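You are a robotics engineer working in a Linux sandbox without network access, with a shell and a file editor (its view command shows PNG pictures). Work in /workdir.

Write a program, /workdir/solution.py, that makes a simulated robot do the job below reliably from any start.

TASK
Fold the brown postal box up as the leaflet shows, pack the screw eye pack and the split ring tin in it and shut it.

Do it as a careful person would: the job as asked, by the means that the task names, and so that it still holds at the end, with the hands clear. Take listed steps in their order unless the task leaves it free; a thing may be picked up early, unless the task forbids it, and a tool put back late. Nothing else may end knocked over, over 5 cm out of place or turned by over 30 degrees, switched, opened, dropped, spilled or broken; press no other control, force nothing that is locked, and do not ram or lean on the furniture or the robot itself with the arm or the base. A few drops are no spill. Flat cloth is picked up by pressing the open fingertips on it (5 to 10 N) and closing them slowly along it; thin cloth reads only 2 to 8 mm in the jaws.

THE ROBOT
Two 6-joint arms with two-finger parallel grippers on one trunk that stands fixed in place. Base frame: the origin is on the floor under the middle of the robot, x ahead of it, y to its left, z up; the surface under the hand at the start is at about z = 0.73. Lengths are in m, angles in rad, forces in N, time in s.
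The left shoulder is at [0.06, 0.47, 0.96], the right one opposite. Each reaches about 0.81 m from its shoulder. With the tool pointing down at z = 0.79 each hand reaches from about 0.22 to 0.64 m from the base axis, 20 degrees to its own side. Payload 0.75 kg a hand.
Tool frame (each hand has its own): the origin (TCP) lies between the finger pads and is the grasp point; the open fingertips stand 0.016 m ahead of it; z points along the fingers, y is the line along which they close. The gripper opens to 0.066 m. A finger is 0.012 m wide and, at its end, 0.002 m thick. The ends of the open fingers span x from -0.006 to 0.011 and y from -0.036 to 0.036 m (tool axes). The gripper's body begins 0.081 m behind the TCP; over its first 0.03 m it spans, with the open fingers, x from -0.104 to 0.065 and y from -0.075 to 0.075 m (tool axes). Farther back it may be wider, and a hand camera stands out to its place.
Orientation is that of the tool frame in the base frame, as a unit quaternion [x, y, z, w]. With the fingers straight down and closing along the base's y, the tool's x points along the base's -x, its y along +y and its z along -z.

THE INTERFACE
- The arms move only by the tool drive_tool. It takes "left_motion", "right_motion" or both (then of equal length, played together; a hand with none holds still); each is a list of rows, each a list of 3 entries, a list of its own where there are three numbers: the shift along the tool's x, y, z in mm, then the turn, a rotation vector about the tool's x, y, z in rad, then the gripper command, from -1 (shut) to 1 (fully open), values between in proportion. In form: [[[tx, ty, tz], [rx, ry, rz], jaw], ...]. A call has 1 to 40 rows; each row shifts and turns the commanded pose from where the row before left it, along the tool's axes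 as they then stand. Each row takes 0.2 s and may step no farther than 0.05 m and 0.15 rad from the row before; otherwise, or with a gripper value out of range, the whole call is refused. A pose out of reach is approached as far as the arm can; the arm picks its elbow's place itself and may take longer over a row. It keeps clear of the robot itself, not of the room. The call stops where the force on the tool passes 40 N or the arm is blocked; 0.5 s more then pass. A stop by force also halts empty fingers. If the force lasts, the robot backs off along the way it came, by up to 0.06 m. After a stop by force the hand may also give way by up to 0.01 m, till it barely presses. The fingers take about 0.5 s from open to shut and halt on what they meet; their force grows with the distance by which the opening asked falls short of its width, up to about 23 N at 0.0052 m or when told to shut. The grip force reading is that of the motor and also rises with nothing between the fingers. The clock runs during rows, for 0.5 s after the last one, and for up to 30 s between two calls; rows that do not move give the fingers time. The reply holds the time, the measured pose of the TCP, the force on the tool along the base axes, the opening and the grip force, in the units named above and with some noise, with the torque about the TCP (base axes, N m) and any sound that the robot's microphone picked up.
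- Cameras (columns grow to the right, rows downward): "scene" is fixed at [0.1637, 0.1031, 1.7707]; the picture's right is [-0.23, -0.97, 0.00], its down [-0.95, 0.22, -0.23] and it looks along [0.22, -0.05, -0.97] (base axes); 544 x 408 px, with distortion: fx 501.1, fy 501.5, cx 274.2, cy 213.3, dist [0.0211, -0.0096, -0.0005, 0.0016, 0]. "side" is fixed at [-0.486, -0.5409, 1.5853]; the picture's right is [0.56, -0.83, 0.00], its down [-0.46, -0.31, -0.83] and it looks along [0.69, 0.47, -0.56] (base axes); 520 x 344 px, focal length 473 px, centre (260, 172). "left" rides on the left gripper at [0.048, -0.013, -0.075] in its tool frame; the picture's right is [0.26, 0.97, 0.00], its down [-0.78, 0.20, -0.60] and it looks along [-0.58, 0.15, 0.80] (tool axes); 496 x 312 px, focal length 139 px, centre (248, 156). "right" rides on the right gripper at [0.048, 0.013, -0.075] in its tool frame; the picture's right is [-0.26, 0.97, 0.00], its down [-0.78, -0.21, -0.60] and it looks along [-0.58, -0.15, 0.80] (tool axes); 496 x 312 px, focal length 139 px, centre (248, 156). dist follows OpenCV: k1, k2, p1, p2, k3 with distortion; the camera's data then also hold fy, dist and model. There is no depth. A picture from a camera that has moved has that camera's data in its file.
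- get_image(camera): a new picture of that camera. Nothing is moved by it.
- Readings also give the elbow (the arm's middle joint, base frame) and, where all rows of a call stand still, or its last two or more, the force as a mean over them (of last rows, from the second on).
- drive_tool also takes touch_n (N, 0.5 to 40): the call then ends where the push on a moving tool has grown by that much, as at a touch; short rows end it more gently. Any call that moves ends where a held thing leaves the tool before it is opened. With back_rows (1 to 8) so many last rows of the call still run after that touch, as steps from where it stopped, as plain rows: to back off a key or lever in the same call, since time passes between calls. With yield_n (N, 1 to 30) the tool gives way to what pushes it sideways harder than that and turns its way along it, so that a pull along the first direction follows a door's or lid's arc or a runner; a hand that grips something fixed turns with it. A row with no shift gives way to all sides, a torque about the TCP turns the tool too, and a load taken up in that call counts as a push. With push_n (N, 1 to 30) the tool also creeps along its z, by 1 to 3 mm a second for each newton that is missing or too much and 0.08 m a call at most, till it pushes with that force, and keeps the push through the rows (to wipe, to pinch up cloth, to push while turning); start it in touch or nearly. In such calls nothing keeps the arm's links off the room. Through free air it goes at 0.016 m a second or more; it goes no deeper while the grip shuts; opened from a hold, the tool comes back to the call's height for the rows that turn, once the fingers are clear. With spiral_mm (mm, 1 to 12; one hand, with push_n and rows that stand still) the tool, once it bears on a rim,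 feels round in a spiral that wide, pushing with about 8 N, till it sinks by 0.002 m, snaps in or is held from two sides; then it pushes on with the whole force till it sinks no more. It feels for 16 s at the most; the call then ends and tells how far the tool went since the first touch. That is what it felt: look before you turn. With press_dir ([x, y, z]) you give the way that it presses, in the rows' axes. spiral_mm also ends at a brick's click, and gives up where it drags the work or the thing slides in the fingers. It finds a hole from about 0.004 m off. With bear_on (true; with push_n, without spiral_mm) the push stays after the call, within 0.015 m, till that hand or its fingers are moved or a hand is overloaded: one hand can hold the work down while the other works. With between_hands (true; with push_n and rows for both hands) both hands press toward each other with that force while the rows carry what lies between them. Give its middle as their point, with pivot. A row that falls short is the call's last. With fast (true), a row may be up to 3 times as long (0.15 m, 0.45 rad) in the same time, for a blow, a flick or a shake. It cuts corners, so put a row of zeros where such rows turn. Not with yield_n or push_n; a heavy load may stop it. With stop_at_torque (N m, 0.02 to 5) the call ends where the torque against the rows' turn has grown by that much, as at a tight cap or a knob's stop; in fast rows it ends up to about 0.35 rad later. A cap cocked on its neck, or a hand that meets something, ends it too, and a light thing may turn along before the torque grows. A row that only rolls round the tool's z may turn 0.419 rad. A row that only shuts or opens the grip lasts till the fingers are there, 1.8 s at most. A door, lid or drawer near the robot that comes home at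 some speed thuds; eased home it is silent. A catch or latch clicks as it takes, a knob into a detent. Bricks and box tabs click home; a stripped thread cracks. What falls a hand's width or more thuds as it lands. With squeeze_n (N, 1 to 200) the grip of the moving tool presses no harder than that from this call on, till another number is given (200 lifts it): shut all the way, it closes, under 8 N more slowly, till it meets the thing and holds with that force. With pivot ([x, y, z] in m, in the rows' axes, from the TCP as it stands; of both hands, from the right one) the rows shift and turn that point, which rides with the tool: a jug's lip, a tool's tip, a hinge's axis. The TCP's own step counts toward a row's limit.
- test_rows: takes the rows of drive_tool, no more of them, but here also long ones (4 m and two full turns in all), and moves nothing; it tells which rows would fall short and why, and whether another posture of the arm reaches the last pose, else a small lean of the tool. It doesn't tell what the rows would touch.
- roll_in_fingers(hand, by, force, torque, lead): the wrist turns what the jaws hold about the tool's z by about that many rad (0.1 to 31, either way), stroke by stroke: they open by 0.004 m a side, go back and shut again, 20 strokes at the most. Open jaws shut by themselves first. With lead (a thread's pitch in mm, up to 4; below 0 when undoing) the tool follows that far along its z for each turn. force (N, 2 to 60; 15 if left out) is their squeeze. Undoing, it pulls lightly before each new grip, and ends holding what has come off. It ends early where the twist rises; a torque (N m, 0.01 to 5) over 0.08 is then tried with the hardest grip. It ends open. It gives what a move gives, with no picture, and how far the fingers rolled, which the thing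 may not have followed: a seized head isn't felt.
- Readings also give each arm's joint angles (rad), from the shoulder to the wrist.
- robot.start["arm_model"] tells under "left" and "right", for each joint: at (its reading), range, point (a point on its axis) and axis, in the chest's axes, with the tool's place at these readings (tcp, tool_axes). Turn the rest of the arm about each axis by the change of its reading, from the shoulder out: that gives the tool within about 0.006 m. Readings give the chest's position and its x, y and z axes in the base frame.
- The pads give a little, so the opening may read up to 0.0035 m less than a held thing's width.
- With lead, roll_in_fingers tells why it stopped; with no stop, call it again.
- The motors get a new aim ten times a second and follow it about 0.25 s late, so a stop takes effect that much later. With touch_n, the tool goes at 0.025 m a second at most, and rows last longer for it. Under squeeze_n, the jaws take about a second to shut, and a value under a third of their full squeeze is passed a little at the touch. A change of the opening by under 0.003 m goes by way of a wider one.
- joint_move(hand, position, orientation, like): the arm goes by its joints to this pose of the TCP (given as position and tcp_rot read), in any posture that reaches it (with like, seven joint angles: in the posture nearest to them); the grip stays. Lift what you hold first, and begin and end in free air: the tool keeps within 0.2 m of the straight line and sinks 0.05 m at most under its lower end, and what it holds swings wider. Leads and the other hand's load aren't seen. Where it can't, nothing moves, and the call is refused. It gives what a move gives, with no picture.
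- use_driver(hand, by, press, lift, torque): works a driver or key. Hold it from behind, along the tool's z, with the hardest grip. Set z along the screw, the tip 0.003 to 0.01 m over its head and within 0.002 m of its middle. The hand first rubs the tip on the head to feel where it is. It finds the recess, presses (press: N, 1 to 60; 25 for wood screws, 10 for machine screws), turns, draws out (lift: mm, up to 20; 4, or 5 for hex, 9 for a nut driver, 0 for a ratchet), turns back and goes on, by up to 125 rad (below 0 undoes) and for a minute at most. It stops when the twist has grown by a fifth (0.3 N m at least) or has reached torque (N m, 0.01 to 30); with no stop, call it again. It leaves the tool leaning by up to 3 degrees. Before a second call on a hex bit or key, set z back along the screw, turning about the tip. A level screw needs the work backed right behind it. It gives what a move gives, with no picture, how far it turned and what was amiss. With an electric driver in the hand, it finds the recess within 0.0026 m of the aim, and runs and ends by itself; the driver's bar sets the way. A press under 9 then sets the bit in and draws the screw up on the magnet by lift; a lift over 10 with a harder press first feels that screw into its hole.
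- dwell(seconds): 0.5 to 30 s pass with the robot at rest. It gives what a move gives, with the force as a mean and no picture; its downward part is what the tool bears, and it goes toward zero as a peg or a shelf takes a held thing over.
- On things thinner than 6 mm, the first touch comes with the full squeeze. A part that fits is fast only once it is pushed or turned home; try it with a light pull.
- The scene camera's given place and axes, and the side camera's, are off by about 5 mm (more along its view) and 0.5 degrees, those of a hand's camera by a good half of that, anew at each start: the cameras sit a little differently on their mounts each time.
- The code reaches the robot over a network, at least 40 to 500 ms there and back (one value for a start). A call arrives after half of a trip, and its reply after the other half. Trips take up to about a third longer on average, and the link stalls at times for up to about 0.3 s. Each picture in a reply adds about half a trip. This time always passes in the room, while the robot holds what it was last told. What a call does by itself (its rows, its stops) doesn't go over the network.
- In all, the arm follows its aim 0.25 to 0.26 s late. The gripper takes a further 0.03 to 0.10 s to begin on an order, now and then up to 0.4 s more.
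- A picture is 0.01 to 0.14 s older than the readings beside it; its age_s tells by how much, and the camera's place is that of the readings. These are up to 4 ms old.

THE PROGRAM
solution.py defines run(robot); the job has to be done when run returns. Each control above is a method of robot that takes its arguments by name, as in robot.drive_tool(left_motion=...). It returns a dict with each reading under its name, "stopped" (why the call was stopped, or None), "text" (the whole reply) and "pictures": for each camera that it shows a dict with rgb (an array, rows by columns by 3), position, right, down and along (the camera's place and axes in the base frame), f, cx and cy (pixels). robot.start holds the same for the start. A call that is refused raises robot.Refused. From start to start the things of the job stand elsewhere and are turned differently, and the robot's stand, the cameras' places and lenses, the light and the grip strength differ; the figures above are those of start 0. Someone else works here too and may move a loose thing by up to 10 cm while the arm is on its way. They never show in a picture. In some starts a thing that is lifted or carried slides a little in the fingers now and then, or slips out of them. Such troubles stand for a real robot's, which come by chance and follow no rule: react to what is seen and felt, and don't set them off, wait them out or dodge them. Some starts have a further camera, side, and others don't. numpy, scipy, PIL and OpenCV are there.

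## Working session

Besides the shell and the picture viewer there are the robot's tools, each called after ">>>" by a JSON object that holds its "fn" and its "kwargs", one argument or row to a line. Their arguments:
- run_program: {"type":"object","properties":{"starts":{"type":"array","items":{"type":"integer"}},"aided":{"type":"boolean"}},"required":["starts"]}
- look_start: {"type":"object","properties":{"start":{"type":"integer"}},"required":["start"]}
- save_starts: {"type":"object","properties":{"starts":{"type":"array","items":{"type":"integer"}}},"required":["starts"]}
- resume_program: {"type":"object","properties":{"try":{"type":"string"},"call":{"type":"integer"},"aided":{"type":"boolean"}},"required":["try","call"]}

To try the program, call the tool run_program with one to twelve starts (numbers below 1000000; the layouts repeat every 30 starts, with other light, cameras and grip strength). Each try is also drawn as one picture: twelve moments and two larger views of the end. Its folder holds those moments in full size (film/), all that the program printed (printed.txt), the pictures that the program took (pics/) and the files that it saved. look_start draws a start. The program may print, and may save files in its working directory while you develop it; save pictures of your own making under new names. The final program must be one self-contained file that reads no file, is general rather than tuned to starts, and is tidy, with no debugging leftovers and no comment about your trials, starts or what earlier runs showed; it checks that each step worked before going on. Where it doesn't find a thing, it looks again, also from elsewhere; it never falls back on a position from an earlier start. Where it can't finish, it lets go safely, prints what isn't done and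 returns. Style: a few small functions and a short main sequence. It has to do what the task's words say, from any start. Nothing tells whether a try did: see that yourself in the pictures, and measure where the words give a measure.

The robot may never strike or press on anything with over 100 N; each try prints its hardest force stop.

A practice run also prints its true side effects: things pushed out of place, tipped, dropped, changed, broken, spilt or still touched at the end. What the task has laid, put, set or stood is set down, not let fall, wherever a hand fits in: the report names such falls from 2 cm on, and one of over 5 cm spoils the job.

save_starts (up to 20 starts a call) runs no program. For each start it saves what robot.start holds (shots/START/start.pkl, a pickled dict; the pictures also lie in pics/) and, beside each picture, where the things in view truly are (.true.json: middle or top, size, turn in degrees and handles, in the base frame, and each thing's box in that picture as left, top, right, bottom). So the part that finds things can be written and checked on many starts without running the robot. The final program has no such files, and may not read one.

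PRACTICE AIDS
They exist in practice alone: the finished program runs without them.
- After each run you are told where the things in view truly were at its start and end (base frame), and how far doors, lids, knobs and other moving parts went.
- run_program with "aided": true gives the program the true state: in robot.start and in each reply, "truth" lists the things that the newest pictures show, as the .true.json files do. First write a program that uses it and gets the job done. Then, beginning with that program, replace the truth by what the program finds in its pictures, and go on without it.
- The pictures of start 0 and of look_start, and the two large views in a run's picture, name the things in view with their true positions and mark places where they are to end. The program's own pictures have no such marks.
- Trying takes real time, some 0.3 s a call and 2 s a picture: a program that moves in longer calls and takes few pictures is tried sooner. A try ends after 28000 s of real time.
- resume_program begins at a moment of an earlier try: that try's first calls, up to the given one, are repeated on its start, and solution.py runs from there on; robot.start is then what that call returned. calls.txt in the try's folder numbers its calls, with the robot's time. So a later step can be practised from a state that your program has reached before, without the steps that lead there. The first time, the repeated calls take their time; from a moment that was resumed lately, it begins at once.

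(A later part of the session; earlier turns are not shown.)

View /workdir/tmp/m.png

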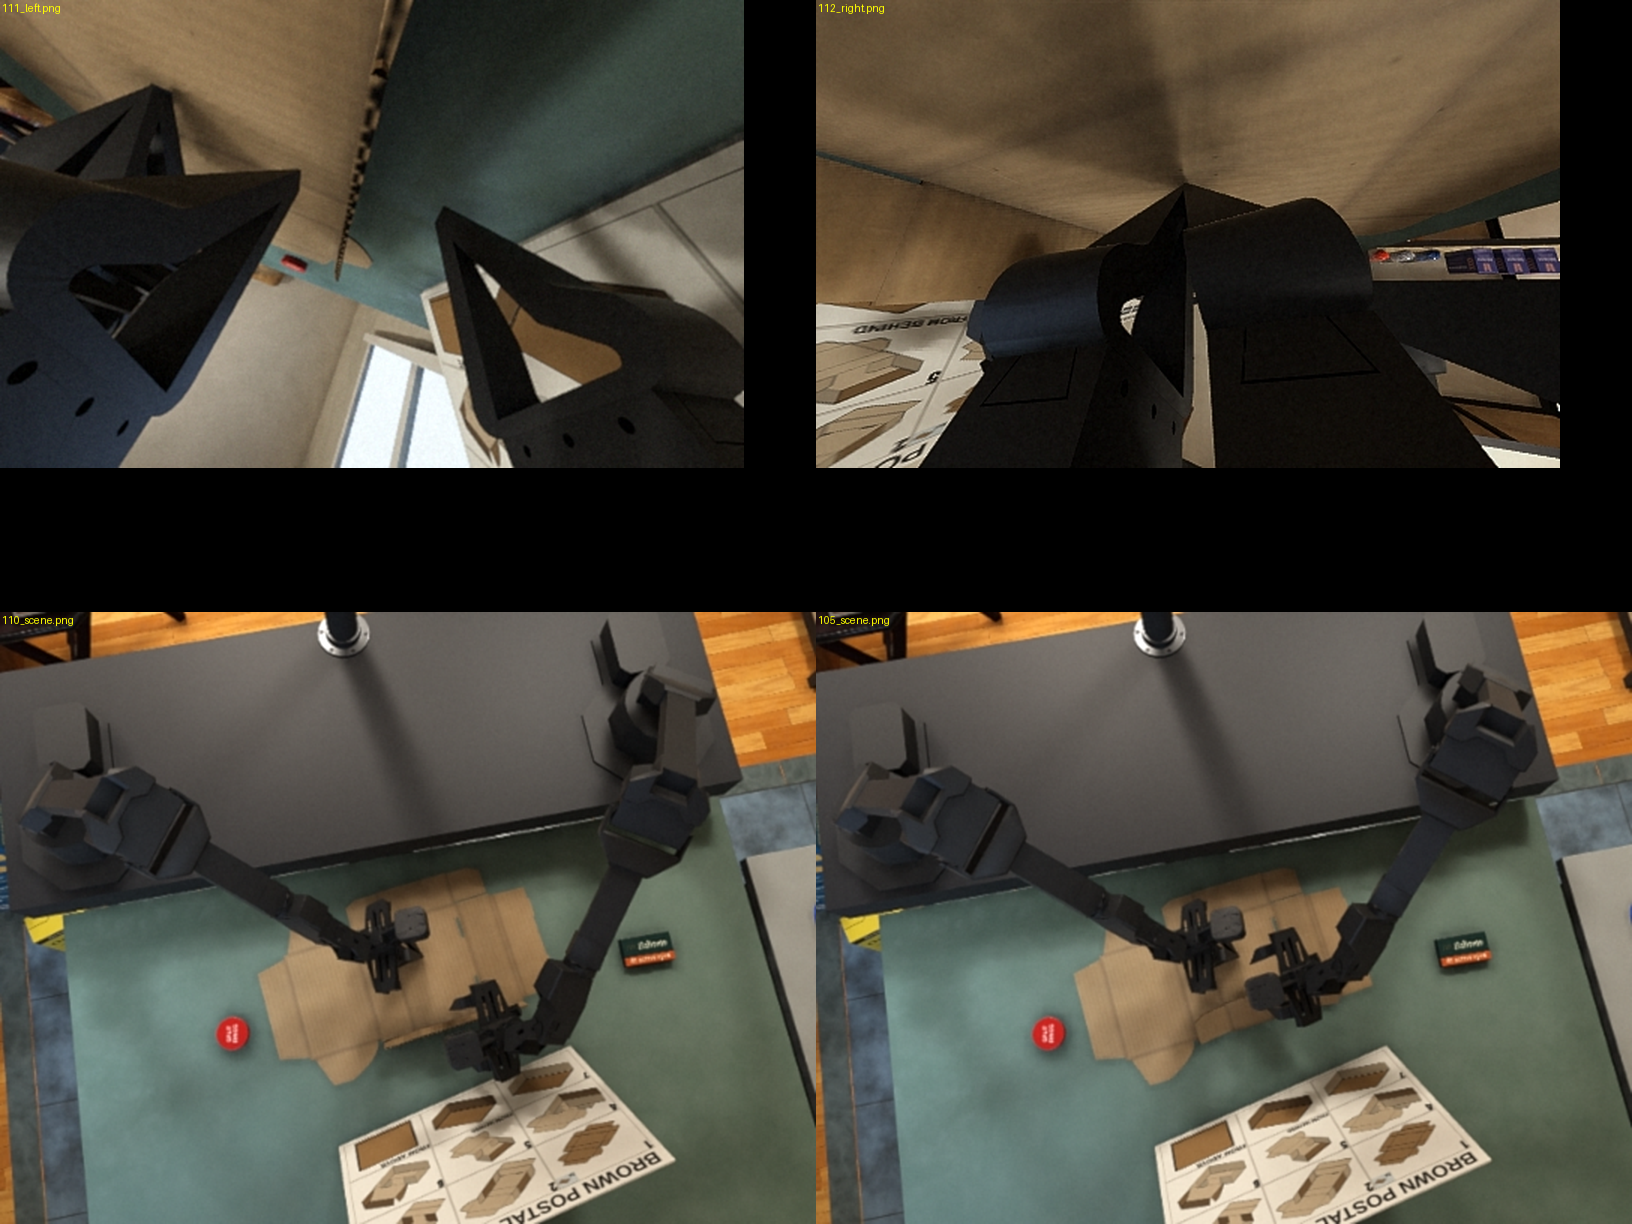

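```bash
cd /workdir; ls; ls dev tmp runs
```

```text
dev
pics
runs
shots
solution.py
start0
tmp
dev:
__pycache__
ctl.py
dry.py
flat.py
lib.py

runs:
003_start0
004_start0
004_start17
005_start21
005_start26
006_start21
007_start21
008_start21
009_start21
010_start21
011_start21
012_start21
013_start21
014_start21
015_start21
016_start21
017_start21
018_start21
019_start21
020_start21
021_start21

tmp:
ba.pkl
ba.py
blank.png
cal.py
cal2.py
dl.py
fing.py
fric.py
fric2.py
fz.py
gr.py
jo.py
kp.py
lf.py
lf1.png
lf2.png
m.png
mont.py
obs.pkl
ov.py
ov0.png
ov1.png
ov2.png
rect.py
```

```bash
cd /workdir; cat dev/lib.py; cat dev/ctl.py
```

```text
import numpy as np, pickle, time, cv2
from scipy.spatial.transform import Rotation as Rot
np.set_printoptions(precision=4,suppress=True,linewidth=200)
H=('left','right'); SG={'left':1,'right':-1}
def rot(v): return Rot.from_rotvec(v).as_matrix()
def rvec(R): return Rot.from_matrix(R).as_rotvec()
def Rx(a): return rot([a,0,0])
def Ry(a): return rot([0,a,0])
def Rz(a): return rot([0,0,a])
def unit(v): v=np.array(v,float); return v/np.linalg.norm(v)
def frame(z,y):
    z=unit(z);y=np.array(y,float);y=unit(y-z*(y@z))
    return np.c_[np.cross(y,z),y,z]
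LT=0.1997
E0=np.array([[0,0,1.],[0,1,0],[-1,0,0]])
LIM=np.array([[-3.054,3.054],[-1.815,1.2217],[0.035,3.1],[-3.054,3.054],[-1.8326,2.199],[-3.054,3.054]])
def shoulder(h): return np.array([0.06,0.47*SG[h],0.96])
def fk(h,q,full=False):
    s=SG[h]
    R1=Rz(-s*q[0]);R2=R1@Ry(q[1]);el=shoulder(h)+R2@[0.06,0,0.3]
    R3=R2@Ry(q[2]-np.pi/2);w=el+R3@[0.3,0,0]
    R4=R3@Rx(-s*q[3]);R5=R4@Ry(q[4]);R6=R5@Rx(-s*q[5])
    R=R6@E0;p=w+R[:,2]*LT
    if full:
        ax=[-s*R1[:,2],R2[:,1],R3[:,1],-s*R4[:,0],R5[:,1],-s*R6[:,0]]
        pt=[shoulder(h),shoulder(h),el,w,w,w]
        J=np.array([np.r_[np.cross(a,p-o),a] for a,o in zip(ax,pt)]).T
        return p,R,J,el,w
    return p,R
def ik(h,p,R,q0=None):
    s=SG[h];w=p-R[:,2]*LT-shoulder(h)
    a=np.arctan2(w[1],w[0]);r=np.hypot(w[0],w[1]);d=np.hypot(r,w[2]);L=np.hypot(.3,.06);b=np.arctan2(.06,.3)
    c=(d*d-L*L-.09)/(2*L*.3)
    if abs(c)>1: return None
    e=np.arccos(c)
    q2=np.arctan2(r,w[2])-np.arctan2(.3*np.sin(e),L+.3*np.cos(e))-b
    q3=e+b
    M=(Rz(a)@Ry(q2+q3-np.pi/2)).T@R@E0.T
    best=None
    for sg in (1,-1):
        q5=sg*np.arccos(np.clip(M[0,0],-1,1))
        q4=np.arctan2(sg*M[1,0],-sg*M[2,0]);q6=np.arctan2(sg*M[0,1],sg*M[0,2])
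        q=np.array([-s*a,q2,q3,-s*q4,q5,-s*q6])
        if q0 is None: return q
        if best is None or np.abs(q-q0).sum()<np.abs(best-q0).sum(): best=q
    return best
def ok(q,m=0.03): return q is not None and (q>LIM[:,0]+m).all() and (q<LIM[:,1]-m).all()
def pose(r,h): return np.array(r[h+'_position']), Rot.from_quat(r[h+'_tcp_rot']).as_matrix()
def joints(r,h): return np.delete(np.array(r[h+'_joint angles']),2)
def project(pic,P):
    d=P-pic['position']
    x=d@pic['right'];y=d@pic['down'];z=d@pic['along']
    x=x/z;y=y/z
    if 'dist' in pic:
        k1,k2,p1,p2,k3=pic['dist'];r2=x*x+y*y;k=1+r2*(k1+r2*(k2+r2*k3))
        x,y=x*k+2*p1*x*y+p2*(r2+2*x*x),y*k+p1*(r2+2*y*y)+2*p2*x*y
    return np.stack([pic['f']*x+pic['cx'],pic.get('fy',pic['f'])*y+pic['cy']],-1)
class Rig:
    def __init__(s,robot,state=None):
        s.robot=robot;s.r=robot.start;s.log=[];s.truth={};s.n=0
        if 'left_position' not in s.r: s.r=robot.dwell(seconds=0.5)
        s.cmd={h:pose(s.r,h) for h in H};s.jaw={h:1. for h in H}
        if state: s.cmd,s.jaw=state['cmd'],state['jaw']
        s.take(robot.start)
    def take(s,r):
        for t in r.get('truth',[]): s.truth[t['name'].replace('brown postal box ','').replace('brown postal ','')]=t
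    def rec(s,kind,r,**k):
        s.log.append(dict(kind=kind,r=r,cmd=dict(s.cmd),jaw=dict(s.jaw),last=s.r,**k))
    def save(s): pickle.dump(s.log,open('log.pkl','wb'))
    def pic(s,c):
        r=s.robot.get_image(camera=c);s.take(r);s.rec('pic',r,cam=c);return r['pictures'][c]
    def play(s,tracks,**kw):
        n=max(len(t) for t in tracks.values())
        for i in range(0,n,40):
            a={};done={}
            for h,t in tracks.items():
                t=(t+[t[-1]]*n)[i:min(n,i+40)];p,R=s.cmd[h];rows=[]
                for p1,R1,j in t:
                    rows.append([(R.T@(p1-p)*1000).tolist(),rvec(R.T@R1).tolist(),float(j)]);p,R=p1,R1
                a[h+'_motion']=rows;done[h]=t[-1]
            r=s.robot.drive_tool(**a,**kw);s.r=r
            for h,(p,R,j) in done.items(): s.cmd[h]=(p,R);s.jaw[h]=j
            s.rec('move',r,kw=kw,hands=list(tracks))
            bad=[l for l in r['text'].split('\n') if 'reach' in l or 'sound' in l or 'heard' in l or 'short' in l]
            if r['stopped'] or bad: print('  !',r['time'],r['stopped'],bad)
            if r['stopped']:
                if 'measured one' in r['stopped']:
                    for h in tracks: s.cmd[h]=pose(r,h)
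                for h in tracks: s.des[h]=s.true(h)
                return r
        return r
    def line(s,h,keys,step=0.03,ast=0.12,start=None):
        p,R,j=start or (*s.cmd[h],s.jaw[h]);out=[]
        for k in keys:
            p1=np.array(k[0],float);R1=k[1];j1=k[2] if len(k)>2 else j
            st=k[3] if len(k)>3 else step
            v=rvec(R.T@R1);n=int(max(1,np.ceil(np.linalg.norm(p1-p)/st),np.ceil(np.linalg.norm(v)/ast)))
            for i in range(1,n+1): out.append((p+(p1-p)*i/n,R@rot(v*i/n),j+(j1-j)*i/n))
            p,R,j=p1,R1,j1
        return out
    def go(s,step=0.03,kw={},**keys):
        return s.play({h:s.line(h,k,step) for h,k in keys.items()},**kw)
    def angles(s):
        return ' '.join(f"{''.join(w[0] for w in n.split()) if ' ' in n else n}={t['now']:.0f}" for n,t in sorted(s.truth.items()) if 'now' in t)
from flat import *
import os, warnings; warnings.simplefilter('ignore')
TIP=np.array([0.003,0,0.016])
COMP=np.array([13,3.4,3.4,12,16,40])*1e-3
def band(h,q):
    p,R,J,el,w=fk(h,q,True);u=np.r_[unit((w-shoulder(h))[:2]),0]
    G=(w-shoulder(h))@u+.5*(el-shoulder(h))@u+.08*R[:,2]@u
    return np.array([-5,21*G-4.4,-1,-1,0,-2])*1e-3,np.array([5,60*G,12.5,1,6,2])*1e-3
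def coarse(pic,box):
    f=pic['rgb'].astype(np.float32);c=(f[...,0]-f[...,1])/(f.max(2)+10)
    c=np.clip((c-0.03)*10,-1,1)*(f.max(2)>45);c=cv2.GaussianBlur(c,(0,0),1.5)
    uv,n,fr=proj_edges(pic,box,G0);best=(-1e9,None)
    P,T=samples(G0);N=np.c_[T[:,1],-T[:,0]];A=world(box,P-N*.008,.003)[::2];B=world(box,P+N*.008,.003)[::2]
    a=np.radians(np.arange(-7.5,7.6,1.5))
    for v in np.stack(np.meshgrid(a,a,a),-1).reshape(-1,3):
        q=moved(pic,np.r_[0,0,0,v],pic['position']+pic['along']*.08)
        s=0
        for W,sg in ((A,1),(B,-1)):
            u=project(q,W);k=(u>0).all(1)&(u<c.shape[::-1]).all(1)&((W-q['position'])@q['along']>.02)
            s+=sg*c[u[k,1].astype(int),u[k,0].astype(int)].sum()
        if s>best[0]: best=(s,np.r_[q['position']-pic['position'],v])
    return best[1]
def campred(h,th,pic,q):
    p0,R0=fk(h,q);p1,R1=fk(h,q+th[:6]);D=R1@R0.T
    return np.r_[p1+D@(pic['position']-p0)+R1@th[6:9]-pic['position'],rvec(D@R0@rot(th[9:12])@R0.T)]
SIG=np.array([.03,.02,.02,.06,.06,.06]+[.002,.002,.003]+[.005]*3)
def solve_arm(h,O):
    def res(th):
        return np.r_[np.concatenate([W@(campred(h,th,pic,q)-x) for pic,q,x,W in O]),th/SIG]
    s=least_squares(res,np.zeros(12),x_scale=SIG,loss='soft_l1');return s.x,s.cost
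def flip(q): return np.r_[q[:3],q[3]-np.pi*np.sign(q[3]),-q[4],q[5]-np.pi*np.sign(q[5])]
class Bot(Rig):
    def __init__(s,robot,resume=None):
        s.robot=robot;s.log=[];s.truth={};s.th={h:np.zeros(12) for h in H};s.calls=0;s.r=robot.start
        s.des={};s.cmd={};s.jaw={h:1. for h in H};s.box=None
        if resume:
            st=pickle.load(open(f'/workdir/runs/{resume[0]}/states.pkl','rb'))[resume[1]]
            s.__dict__.update(st)
        s.states={};s.take(robot.start)
    def mark(s,name):
        import copy
        s.states[name]=copy.deepcopy({k:v for k,v in s.__dict__.items() if k not in('robot','log','states')})
        pickle.dump(s.states,open('states.pkl','wb'));print('MARK',name,'call',s.calls,'t',s.r['time'])
    def rec(s,kind,r,**k):
        s.calls+=1;s.log.append(dict(kind=kind,r=r,cmd=dict(s.cmd),des=dict(s.des),jaw=dict(s.jaw),last=s.r,th=dict(s.th),box=s.box,**k))
    def jm(s,h,p,R):
        p=np.array(p,float)
        s.r=s.robot.joint_move(hand=h,position=p.tolist(),orientation=Rot.from_matrix(R).as_quat().tolist(),like=np.insert(ik(h,p,R),2,0).tolist());s.cmd[h]=(p,R);s.des[h]=s.true(h);s.rec('jm',s.r,hands=[h])
    def q(s,h):
        q=joints(s.r,h);q2=ik(h,*pose(s.r,h),q);return q if q2 is None or abs(q2-q).max()>.01 else q2
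    def true(s,h): return fk(h,s.q(h)+s.th[h][:6])
    def comp(s,h,track):
        qm=s.q(h);qc=ik(h,*s.cmd[h],qm);out=[];d=qm-qc
        q=ik(h,*s.des[h],qm)-s.th[h][:6] if len(track[0])>3 else qm
        for k in track:
            p,R,j=k[:3];qd=ik(h,p,R,q)
            if not ok(qd,0): raise RuntimeError(f'unreachable {h} {p} {R[:,2]} {qd}')
            qd=qd-s.th[h][:6];lo,hi=band(h,qd);v=qd-q
            f=COMP*(fk(h,qd,True)[2][:3].T@k[3]) if len(k)>3 else np.zeros(6)
            go=np.where(abs(v)>8e-4,v,f)
            d=np.where(go>8e-4,lo,np.where(go<-8e-4,hi,np.clip(d,lo,hi)));q=np.where(abs(v)>8e-4,qd,q)
            out.append((*fk(h,qd-d+f),j))
        return out
    def run(s,tracks,**kw):
        T={h:s.comp(h,t) for h,t in tracks.items()}
        n=max(len(t) for t in T.values());T={h:t+[t[-1]]*(n-len(t)) for h,t in T.items()};O={h:[] for h in T};prev={h:(*s.cmd[h],s.jaw[h]) for h in T}
        for i in range(n):
            m=int(max(max(np.ceil(np.linalg.norm(T[h][i][0]-prev[h][0])/.048),np.ceil(np.linalg.norm(rvec(prev[h][1].T@T[h][i][1]))/.145),1) for h in T))
            for h in T:
                (p0,R0,j0),(p1,R1,j1)=prev[h],T[h][i]
                O[h]+=[(p0+(p1-p0)*k/m,R0@rot(rvec(R0.T@R1)*k/m),j1) for k in range(1,m+1)];prev[h]=T[h][i]
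        for h,t in tracks.items(): s.des[h]=t[-1][:2]
        return s.play(O,**kw)
    def path(s,h,keys,step=.03,F=None):
        t=s.line(h,keys,step,start=(*s.des[h],s.jaw[h]))
        return t if F is None else [(*k,np.array(F,float)) for k in t]
    def go(s,step=.03,F=None,kw={},**keys):
        return s.run({h:s.path(h,k,step,F) for h,k in keys.items()},**kw)
    def jpath(s,h,keys,step=.04):
        q=s.q(h)+s.th[h][:6];out=[];j=s.jaw[h]
        for k in keys:
            q1=ik(h,np.array(k[0],float),k[1],q);j=k[2] if len(k)>2 else j
            if not ok(q1,0):
                if q1 is None: raise RuntimeError(f'out of reach {h} {k[0]}')
                q1=flip(q1)
            if not ok(q1,0): raise RuntimeError(f'limits {h} {k[0]} {q1}')
            n=int(max(1,np.ceil(abs(q1-q).max()/.14),np.ceil(np.linalg.norm(fk(h,q1)[0]-fk(h,q)[0])/step)))
            out+=[(*fk(h,q+(q1-q)*i/n),j) for i in range(1,n+1)];q=q1
        return out
    def hop(s,**keys): return s.run({h:s.jpath(h,k) for h,k in keys.items()})
    # box frame, mm
    def B(s): return Rz(s.box[2]),np.array([s.box[0],s.box[1],.73])
    def at(s,tip,z,y,jaw=-1,f=0,step=None):
        Rb,o=s.B();R=Rb@frame(z,y);off=TIP+[0,f*(0.0165*(jaw+1)+.001),0]
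        k=(o+Rb@np.array(tip)/1000-R@off,R,jaw)
        return k if step is None else (*k,step/1000)
    def tip(s,h,f=0):
        Rb,o=s.B();p,R=s.true(h);return (Rb.T@(p+R@(TIP+[0,f*(s.r[h+'_grip_width']/2+.001),0])-o)*1000).round(1)
    def force(s,h): return (s.B()[0].T@s.r[h+'_force']).round(1)
    def tbox(s):
        b=s.truth['box'];return [*b['centre'][:2],np.radians(b['yaw'])]
    def look(s,tag='',cams=('scene',)):
        for c in cams: s.pic(c)
        b=s.tbox();print(tag,'|',s.angles(),'| box',((np.array(b[:2])-s.box[:2])*1000).round(),np.degrees(b[2]-s.box[2]).round(),s.truth['box']['tilt'])
    def ang(s,*names,cams=('scene',)):
        for c in cams: s.pic(c)
        b=s.tbox();A={''.join(w[0] for w in n.split()) if ' ' in n else n:t['now'] for n,t in s.truth.items() if 'now' in t}
        if getattr(s,'b0',None) is None: s.b0=np.array(b)
        d=Rz(s.box[2]).T@np.r_[np.array(b[:2])-s.b0[:2],0]*1000
        return ' '.join(f"{n}={A[n]:.0f}" for n in (names or sorted(A)) if n in A and (names or abs(A[n])>.6))+f" |{d[0]:.0f},{d[1]:.0f},{np.degrees((b[2]-s.b0[2]+np.pi)%(2*np.pi)-np.pi):.0f},t{s.truth['box']['tilt']}"
    def calibrate(s):
        D=frame([0,0,-1],[0,1,0])
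        for h in H: s.jm(h,[.36,SG[h]*.36,.95],D)
        s.pic('scene');s.box=np.array(s.tbox())
        for h in H:
            g=SG[h];O=[];c=np.array([s.box[0],s.box[1],0])
            mid=c+Rz(s.box[2])@[0,.05,0]
            for dx,dy,z,lean,yaw in [(0.0,.12,.90,(0,-.2),0.2),(.02,.1,.82,(.1,-.7),1.2),(-.02,.02,.82,(.5,-.6),-.2),(0,.2,.81,(-.3,-.1),-.9),(-.05,.2,.82,(.0,.1),1.3)]:
                p=np.array([min(mid[0]+dx,.42),mid[1]+g*dy,z]);R=frame([lean[0],g*lean[1],-1],Rz(-g*yaw)@[0,1,0])
                while not ok(ik(h,p,R),.2): p[:2]+=.01*unit(shoulder(h)[:2]-p[:2])
                s.go(step=.04,**{h:[(p,R),(p,R)]});pic=s.pic(h);q=s.q(h)
                x0=coarse(pic,s.box) if not O else campred(h,s.th[h],pic,q)
                x,m,n,good,res,J=fitcam(pic,s.box,G0,x0,rads=(14,8,4,3,3),sp=.1,sr=.3)
                C=np.linalg.inv(J.T@J/.25**2)+np.diag([.0004**2]*3+[.002**2]*3)
                O.append((pic,q,x,np.linalg.inv(np.linalg.cholesky(C))));s.th[h],cost=solve_arm(h,O)
                print(h[0],good.sum(),np.median(abs(res)).round(2),round(cost,1),end='; ')
            print(np.degrees(s.th[h][:6]).round(1),(s.th[h][6:9]*1000).round(1))
            s.go(step=.04,**{h:[([.36,g*.33,.92],D)]})
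```

```bash
cd /workdir; cat dev/flat.py; cat dev/dry.py; cat tmp/fing.py; cat tmp/cal2.py; cat solution.py; cat tmp/mont.py
```

```text
from lib import *
from scipy.ndimage import map_coordinates
G0={'iy': -189.6, 'ix': 90.8, 'ty': -192.6, 't0': 35.0, 't1': 70.0, 'ix2': 93.7, 'fey': -123.2, 'ecx': 143.4, 'ecy': 103.2, 'ex': 153.5, 'sx': 155.4, 'bey': 123.2, 'wy0': 132.8, 'wx': 142.9, 'wy1': 187.8, 'wy2': 222.0, 'wy3': 241.9, 'fx0': 87.3, 'fx1': 75.4, 'fy': 299.4,'a1x': 106.1, 'a1y': 136.1, 'a2x': 119.5, 'a2y': 147.9, 'a3x': 132.0, 'a3y': 166.1}
def edges(g):
    # half outline, card on the left of travel (x>0 half), as segments
    P=[[(0,g['iy']),(g['t0']-3,g['iy'])],[(g['t0']+3,g['ty']),(g['t1']-3,g['ty'])],[(g['t1']+3,g['iy']),(g['ix'],g['iy']),(g['ix2'],-132)],
       [(100,g['fey']),(g['ecx'],g['fey']),(g['ex'],-g['ecy']),(g['ex'],-65)],[(g['sx'],-61),(g['sx'],61)],
       [(g['ex'],65),(g['ex'],g['ecy']),(g['ecx'],g['bey']),(100,g['bey'])],
       [(94,g['wy0']),(g['a1x'],g['a1y']),(g['a2x'],g['a2y']),(g['a3x'],g['a3y']),(g['wx'],g['wy1']),(g['wx'],g['wy2']),(93,g['wy3'])],
       [(g['fx0'],249),(g['fx1'],g['fy']),(0,g['fy'])]]
    S=[(a,b) for p in P for a,b in zip(p,p[1:])]
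    S=S+[((-b[0],b[1]),(-a[0],a[1])) for a,b in S]
    return np.array(S,float)
S0=edges(G0);NS=np.maximum(1,(np.linalg.norm(S0[:,1]-S0[:,0],axis=1)/4).astype(int))
def samples(g):
    S=edges(g);P=[];T=[]
    for (a,b),n in zip(S,NS):
        t=(np.arange(n)+1)/(n+1);P.append(a+(b-a)*t[:,None]);T.append(np.tile(unit(b-a),(n,1)))
    return np.vstack(P)/1000,np.vstack(T)
def moved(pic,x,about=None):
    R=rot(x[3:]);o=pic['position'] if about is None else about
    return dict(pic,position=o+R@(pic['position']-o)+x[:3],right=R@pic['right'],down=R@pic['down'],along=R@pic['along'])
def world(box,P,z): 
    R=Rz(box[2]);return np.c_[P,np.full(len(P),z)]@R.T+[box[0],box[1],0.73]
def proj_edges(pic,box,g):
    P,T=samples(g);N=np.c_[T[:,1],-T[:,0]]
    Nw=np.c_[N,0*N[:,0]]@Rz(box[2]).T
    W=world(box,P,0.003);facing=((pic['position']-W)*Nw).sum(1)>0
    W[facing,2]-=0.003
    uv=project(pic,W);t=project(pic,W+np.c_[T,0*T[:,0]]@Rz(box[2]).T*1e-4)-uv
    n=np.c_[t[:,1],-t[:,0]];n/=np.linalg.norm(n,axis=1)[:,None]
    n*=np.sign(((project(pic,W+Nw*1e-4)-uv)*n).sum(1))[:,None]
    return uv,n,(W-pic['position'])@pic['along']>0.02
def search(pic,uv,n,front,rad):
    f=pic['rgb'].astype(np.float32);D=f[...,0]-f[...,1];V=f.max(2)
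    t=np.arange(-rad-3,rad+3.01,0.5);Q=uv[:,None]+n[:,None]*t[None,:,None]-0.5
    Q=np.nan_to_num(Q);c=[Q[...,1],Q[...,0]]
    d=map_coordinates(D,c,order=1,cval=np.nan);v=map_coordinates(V,c,order=1,cval=np.nan)
    k=np.arange(6,len(t)-6);gr=np.nan_to_num(d[:,k-2]-d[:,k+2],nan=-99)
    b=k[gr.argmax(1)];i=np.arange(len(uv))
    a,o=d[i,b-6],d[i,b+6];va,vo=v[i,b-6],v[i,b+6]
    good=front&(a/va>0.08)&(a/va-o/vo>0.17)&(o/vo<0.03)&(vo>0.35*va)&(va>40)
    w=d[i[:,None],b[:,None]+np.arange(-6,7)];fr=np.clip((w-o[:,None])/(a-o+1e-6)[:,None],0,1)
    off=t[b]-3+0.5*(fr.sum(1)-0.5)
    return uv+n*off[:,None],good&np.isfinite(off)
from scipy.optimize import least_squares
def fitcam(pic,box,g,x0=None,rads=(25,15,8,4,3),sp=0.015,sr=0.06):
    x=np.zeros(6) if x0 is None else x0
    for rad in rads:
        uv,n,fr=proj_edges(moved(pic,x),box,g);m,good=search(pic,uv,n,fr,rad)
        def res(x):
            u=proj_edges(moved(pic,x),box,g)[0]
            return np.r_[((u-m)*n).sum(1)[good],x[:3]/sp,x[3:]/sr]
        s=least_squares(res,x,loss='cauchy',f_scale=max(0.5,rad/6),x_scale=[.001]*3+[.005]*3);x=s.x
    return x,m,n,good,s.fun[:-6],s.jac
# kinematics-only stand-in for the robot: catches unreachable poses and typos before a real try
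import sys,os; sys.path.insert(0,'/workdir/dev')
from lib import *
import ctl
class Dry:
    Refused=RuntimeError
    def __init__(s): s.start={};s.t=0;s.g=None
    def reply(s):
        r=dict(s.g.r);r.update(stopped=None,text='',time=round(s.t,1))
        for h in H:
            q=ik(h,*s.cmd[h],s.q[h])
            if q is not None:
                lo,hi=ctl.band(h,q);s.q[h]=q+np.clip(s.q[h]-q,lo,hi)
            p,R=fk(h,s.q[h]);r[h+'_position']=p;r[h+'_tcp_rot']=Rot.from_matrix(R).as_quat();r[h+'_joint angles']=np.insert(s.q[h],2,0);r[h+'_grip_width']=.033*(s.j[h]+1)
        return r
    def init(s):
        if not hasattr(s,'cmd'): s.cmd=dict(s.g.cmd);s.q={h:joints(s.g.r,h) for h in H};s.j=dict(s.g.jaw)
    def drive_tool(s,**k):
        s.init()
        for h in H:
            for t,v,j in k.get(h+'_motion',[]):
                assert np.linalg.norm(t)<=50 and np.linalg.norm(v)<=.15 and abs(j)<=1,(t,v,j)
                p,R=s.cmd[h];s.cmd[h]=(p+R@t/1000,R@rot(v));s.j[h]=j;s.reply()
        s.t+=.7+.2*max(len(k.get(h+'_motion',[])) for h in H);return s.reply()
    def joint_move(s,hand,position,orientation,like=None):
        s.init();s.cmd[hand]=(np.array(position),Rot.from_quat(orientation).as_matrix());s.q[hand]=ik(hand,*s.cmd[hand]);return s.reply()
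    def dwell(s,seconds): s.init();return s.reply()
    def get_image(s,camera): return dict(pictures={camera:None})
d=Dry();old=ctl.Bot.__init__
def init(s,robot,*a,**k): old(s,robot,*a,**k);d.g=s
ctl.Bot.__init__=init;ctl.Bot.look=lambda *a,**k:None;ctl.Bot.ang=lambda *a,**k:''
os.makedirs('/tmp/dry',exist_ok=True);os.chdir('/tmp/dry')
import runpy,io,contextlib
b=io.StringIO()
try:
    with contextlib.redirect_stdout(b): runpy.run_path('/workdir/solution.py')['run'](d)
    print('dry ok',round(d.t),'s')
    if len(sys.argv)>1: print(b.getvalue())
except Exception:
    import traceback;print(b.getvalue()[-600:]);print(''.join(l for l in traceback.format_exc().splitlines(True) if 'solution.py' in l or 'Error' in l))
import sys; sys.path.insert(0,'/workdir/dev')
from ctl import *
def tooled(pic,p,R):
    return dict(pic,position=R.T@(pic['position']-p),right=R.T@pic['right'],down=R.T@pic['down'],along=R.T@pic['along'])
D=[]
for s in range(30):
    st=pickle.load(open(f'shots/{s}/start.pkl','rb'))
    for h in H:
        pic=st['pictures'][h];pic={k:(np.array(v) if isinstance(v,list) else v) for k,v in pic.items()}
        D.append((s,h,tooled(pic,*pose(st,h)),st[h+'_grip_width']))
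for s,h,pic,w in D:
    g=SG[h];a=unit([-.577,.153*g,.802]);r=unit([.2565*g,.9665,0]);r=unit(r-a*(a@r))
    pic.update(position=np.array([.048,-.013*g,-.075]),along=a,right=r,down=np.cross(a,r))
M0=np.array([8,33.5,15.5,-2,33.5,15.5,-15,35,-35,16,58,-35.])
def wire(m):
    A,B,C,Dd=m.reshape(4,3)/1000;P=[];T=[]
    for sg in (1,-1):
        for a,b,t in ((A,B,np.linspace(.25,.75,5)),(B,C,np.linspace(.06,.8,14)),(Dd,A,1-np.linspace(.08,.8,14))):
            P.append((a+(b-a)*t[:,None])*[1,sg,1]);T.append(np.tile((b-a)*[1,sg,1],(len(t),1)))
    return np.vstack(P),np.vstack(T),np.repeat([-1,1],33)
def pj(pic,x,m):
    c=moved(pic,x);P,T,S=wire(m);uv=project(c,P);t=project(c,P+T*.01)-uv
    n=np.c_[t[:,1],-t[:,0]]*S[:,None];return uv,n/np.linalg.norm(n,axis=1)[:,None]
def srch(pic,uv,n,rad):
    V=pic['rgb'].astype(np.float32).mean(2)
    t=np.arange(-rad-3,rad+3.01,0.5);Q=uv[:,None]+n[:,None]*t[None,:,None]-0.5
    v=map_coordinates(V,[Q[...,1],Q[...,0]],order=1);k=np.arange(6,len(t)-6)
    gr=(v[:,k+2]-v[:,k-2])/(v[:,k-3]+15);b=k[gr.argmax(1)];i=np.arange(len(uv))
    a,o=v[i,b-5],v[i,b+5];w=v[i[:,None],b[:,None]+np.arange(-5,6)]
    fr=np.clip((w-o[:,None])/(a-o+1e-6)[:,None],0,1)
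    return uv+n*(t[b]-2.5+.5*(fr.sum(1)-.5))[:,None],(o>1.6*a+8)
if __name__=='__main__':
    from PIL import Image,ImageDraw
    m=M0.copy();X=np.zeros((60,6));S=np.array([.002,.002,.003,.005,.005,.005])
    for it,rad in enumerate((10,8,6,4,3,2,2)):
        O=[]
        for i,(s,h,pic,w) in enumerate(D):
            for r in ((rad,) if it<3 else (6,rad)):
                uv,n=pj(pic,X[i],m);mm,g=srch(pic,uv,n,r)
                f=lambda x:np.r_[((pj(pic,x,m)[0]-mm)*n).sum(1)[g]/.3,x/S]
                X[i]=least_squares(f,X[i],loss='cauchy',f_scale=max(1,r/2),x_scale=S).x
            O.append((mm,n,g))
        # global Gauss-Newton with Schur elimination
        Hh=np.zeros((12,12));b=np.zeros(12);rs=[]
        for i,(s,h,pic,w) in enumerate(D):
            mm,n,g=O[i];f=lambda x,m:((pj(pic,x,m)[0]-mm)*n).sum(1)[g]/.3
            r=f(X[i],m);wt=1/np.sqrt(1+(r/max(1,rad/2))**2);rs+=list(r*.3)
            Jx=np.array([(f(X[i]+e*1e-5,m)-r)/1e-5 for e in np.eye(6)]).T*wt[:,None];Jm=np.array([(f(X[i],m+e*.01)-r)/.01 for e in np.eye(12)]).T*wt[:,None]
            Jx=np.vstack([Jx,np.diag(1/S)]);Jm=np.vstack([Jm,np.zeros((6,12))]);r=np.r_[r*wt,X[i]/S]
            Pj=np.eye(len(r))-Jx@np.linalg.pinv(Jx);Hh+=Jm.T@Pj@Jm;b+=Jm.T@Pj@r
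        pr=np.diag(1/np.array([3,.5,1,3,.5,1,10,10,.01,10,10,.01])**2)
        m=m-np.linalg.solve(Hh+pr,b+pr@(m-M0));print(m.round(2),np.median(np.abs(rs)).round(3),len(rs))
    print(X.mean(0)*1000,X.std(0)*1000);print(X[42:44]*1000, X[0:2]*1000)
    M=Image.new('RGB',(1440,1200))
    for k,i in enumerate((0,1,42,43)):
        im=Image.fromarray(D[i][2]['rgb']).crop((160,90,340,240)).resize((720,600),Image.BICUBIC);d=ImageDraw.Draw(im)
        for u in (pj(D[i][2],X[i],m)[0]-[160,90])*4: d.ellipse([*(u-2),*(u+2)],fill=(255,0,0))
        M.paste(im,((k%2)*720,(k//2)*600))
    M.resize((960,800)).save('tmp/m.png')
import sys; sys.path.insert(0,'/workdir/dev')
from ctl import *
FM=np.array([7.88,33.33,16.42,-1.72,32.86,15.16,-18.65,37.25,-35.,19.08,53.52,-35.])
src=open('tmp/fing.py').read();exec(src[src.index('def wire'):src.index("if __name__")])
def nominal(h,pic):
    g=SG[h];a=unit([-.577,.153*g,.802]);r=unit([.2565*g,.9665,0]);r=unit(r-a*(a@r))
    return dict(pic,position=np.array([.048,-.013*g,-.075]),along=a,right=r,down=np.cross(a,r))
def camera(h,pic,q,th):
    c=moved(nominal(h,pic),th[6:]);p,R=fk(h,q+th[:6])
    return dict(c,position=p+R@c['position'],**{k:R@c[k] for k in('right','down','along')})
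def qof(r,h):
    q=joints(r,h);q2=ik(h,*pose(r,h),q);return q if q2 is None or abs(q2-q).max()>.01 else q2
L=pickle.load(open('runs/006_start21/log.pkl','rb'));S=pickle.load(open('runs/006_start21/states.pkl','rb'))
box0=S['cal']['box'];TH={};OB={}
for h in H:
    th=S['cal']['th'][h].copy();V=[(e['r']['pictures'][h],qof(e['last'],h)) for e in L[:25] if e['kind']=='pic' and e['cam']==h]
    for rad in (6,3,2):
        O=[]
        for pic,q in V:
            uv,n,fr=proj_edges(camera(h,pic,q,th),box0,G0);m,g=search(pic,uv,n,fr,rad)
            u2,n2=pj(nominal(h,pic),th[6:],FM);m2,g2=srch(pic,u2,n2,rad);O.append((pic,q,m,n,g,m2,n2,g2))
        def res(th,box=box0,O=O,h=h):
            out=[th/SIG]
            for pic,q,m,n,g,m2,n2,g2 in O:
                out+=[((proj_edges(camera(h,pic,q,th),box,G0)[0]-m)*n).sum(1)[g]/.6,((pj(nominal(h,pic),th[6:],FM)[0]-m2)*n2).sum(1)[g2]/.3]
            return np.concatenate(out)
        s=least_squares(res,th,x_scale=SIG,loss='cauchy');th=s.x
    print(h,np.degrees(th[:6]).round(2),(th[6:]*1000).round(1),np.median(abs(s.fun)),s.cost);TH[h]=th;OB[h]=res
s=least_squares(lambda x:np.r_[OB['left'](x[:12],x[24:]),OB['right'](x[12:24],x[24:])],np.r_[TH['left'],TH['right'],box0],loss='cauchy',x_scale=np.r_[SIG,SIG,.01,.01,.01])
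print('free box',s.x[24:]-box0,s.cost,np.degrees(s.x[:6]).round(2),np.degrees(s.x[12:18]).round(2))
TH={'left':s.x[:12],'right':s.x[12:24]};box=s.x[24:]
def low(h,r):
    p,R=fk(h,qof(r,h)+TH[h][:6]);w=r[h+'_grip_width']/2*1000
    P=np.array([[x,sg*(w+t),z] for x,z in((7.9,16.4),(-1.7,15.2)) for sg in(1,-1) for t in(0,2)])/1000
    return (((P@R.T+p)[:,2]-.73)*1000).round(1)
for run,ids in (('007_start21',(2,5,6,7)),('010_start21',(1,4,5,6,7))):
    L=pickle.load(open(f'runs/{run}/log.pkl','rb'))
    for i in ids:
        h=L[i]['hands'][0];print(run,i,h,low(h,L[i]['r']),L[i]['r'][h+'_force'])
S['cal2']=dict(S['cal'],th=TH,box=box);pickle.dump(S,open('runs/006_start21/states.pkl','wb'))
import sys; sys.path.insert(0,'/workdir/dev')
from ctl import *
def run(robot):
    g=Bot(robot,('019_start21','rel'))
    try: main(g)
    finally: g.save()
def main(g):
    Rb=g.B()[0]
    z=[.2,.6,-1];y=[-1,0,-.2];f=1
    A=lambda p,st=8:g.at(np.array(p)+[4,1,0],z,y,1,f,st)
    def st(t,look=True): print(t,g.tip('left',f),g.force('left'),g.ang() if look else '')
    g.go(left=[A([-140,0,35])]);st('out')
    P=[[-100,0,47],[-75,0,44],[-68,0,41]]
    for T in (0,0,0,8,25):
        g.go(left=[A(p) for p in P]);st('in')
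        if T: g.r=g.robot.dwell(seconds=T);g.calls+=1;st(T)
        g.go(left=[A(p) for p in P[::-1]+[[-140,0,35]]]);st('out')
    g.mark('rel')
import sys, numpy as np
from PIL import Image, ImageDraw
def mont(files,out,cols=2,scale=1.5):
    ims=[Image.open(f).convert('RGB') for f in files]
    ims=[i.resize((int(i.width*scale),int(i.height*scale)),Image.LANCZOS) for i in ims]
    w=max(i.width for i in ims);h=max(i.height for i in ims)
    M=Image.new('RGB',(w*cols,h*((len(ims)+cols-1)//cols)))
    for k,i in enumerate(ims):
        ImageDraw.Draw(i).text((2,2),files[k].split('/')[-1],fill=(255,255,0))
        M.paste(i,((k%cols)*w,(k//cols)*h))
    M.save(out)
if __name__=='__main__':
    mont(sys.argv[4:],sys.argv[1],int(sys.argv[2]),float(sys.argv[3]))
```

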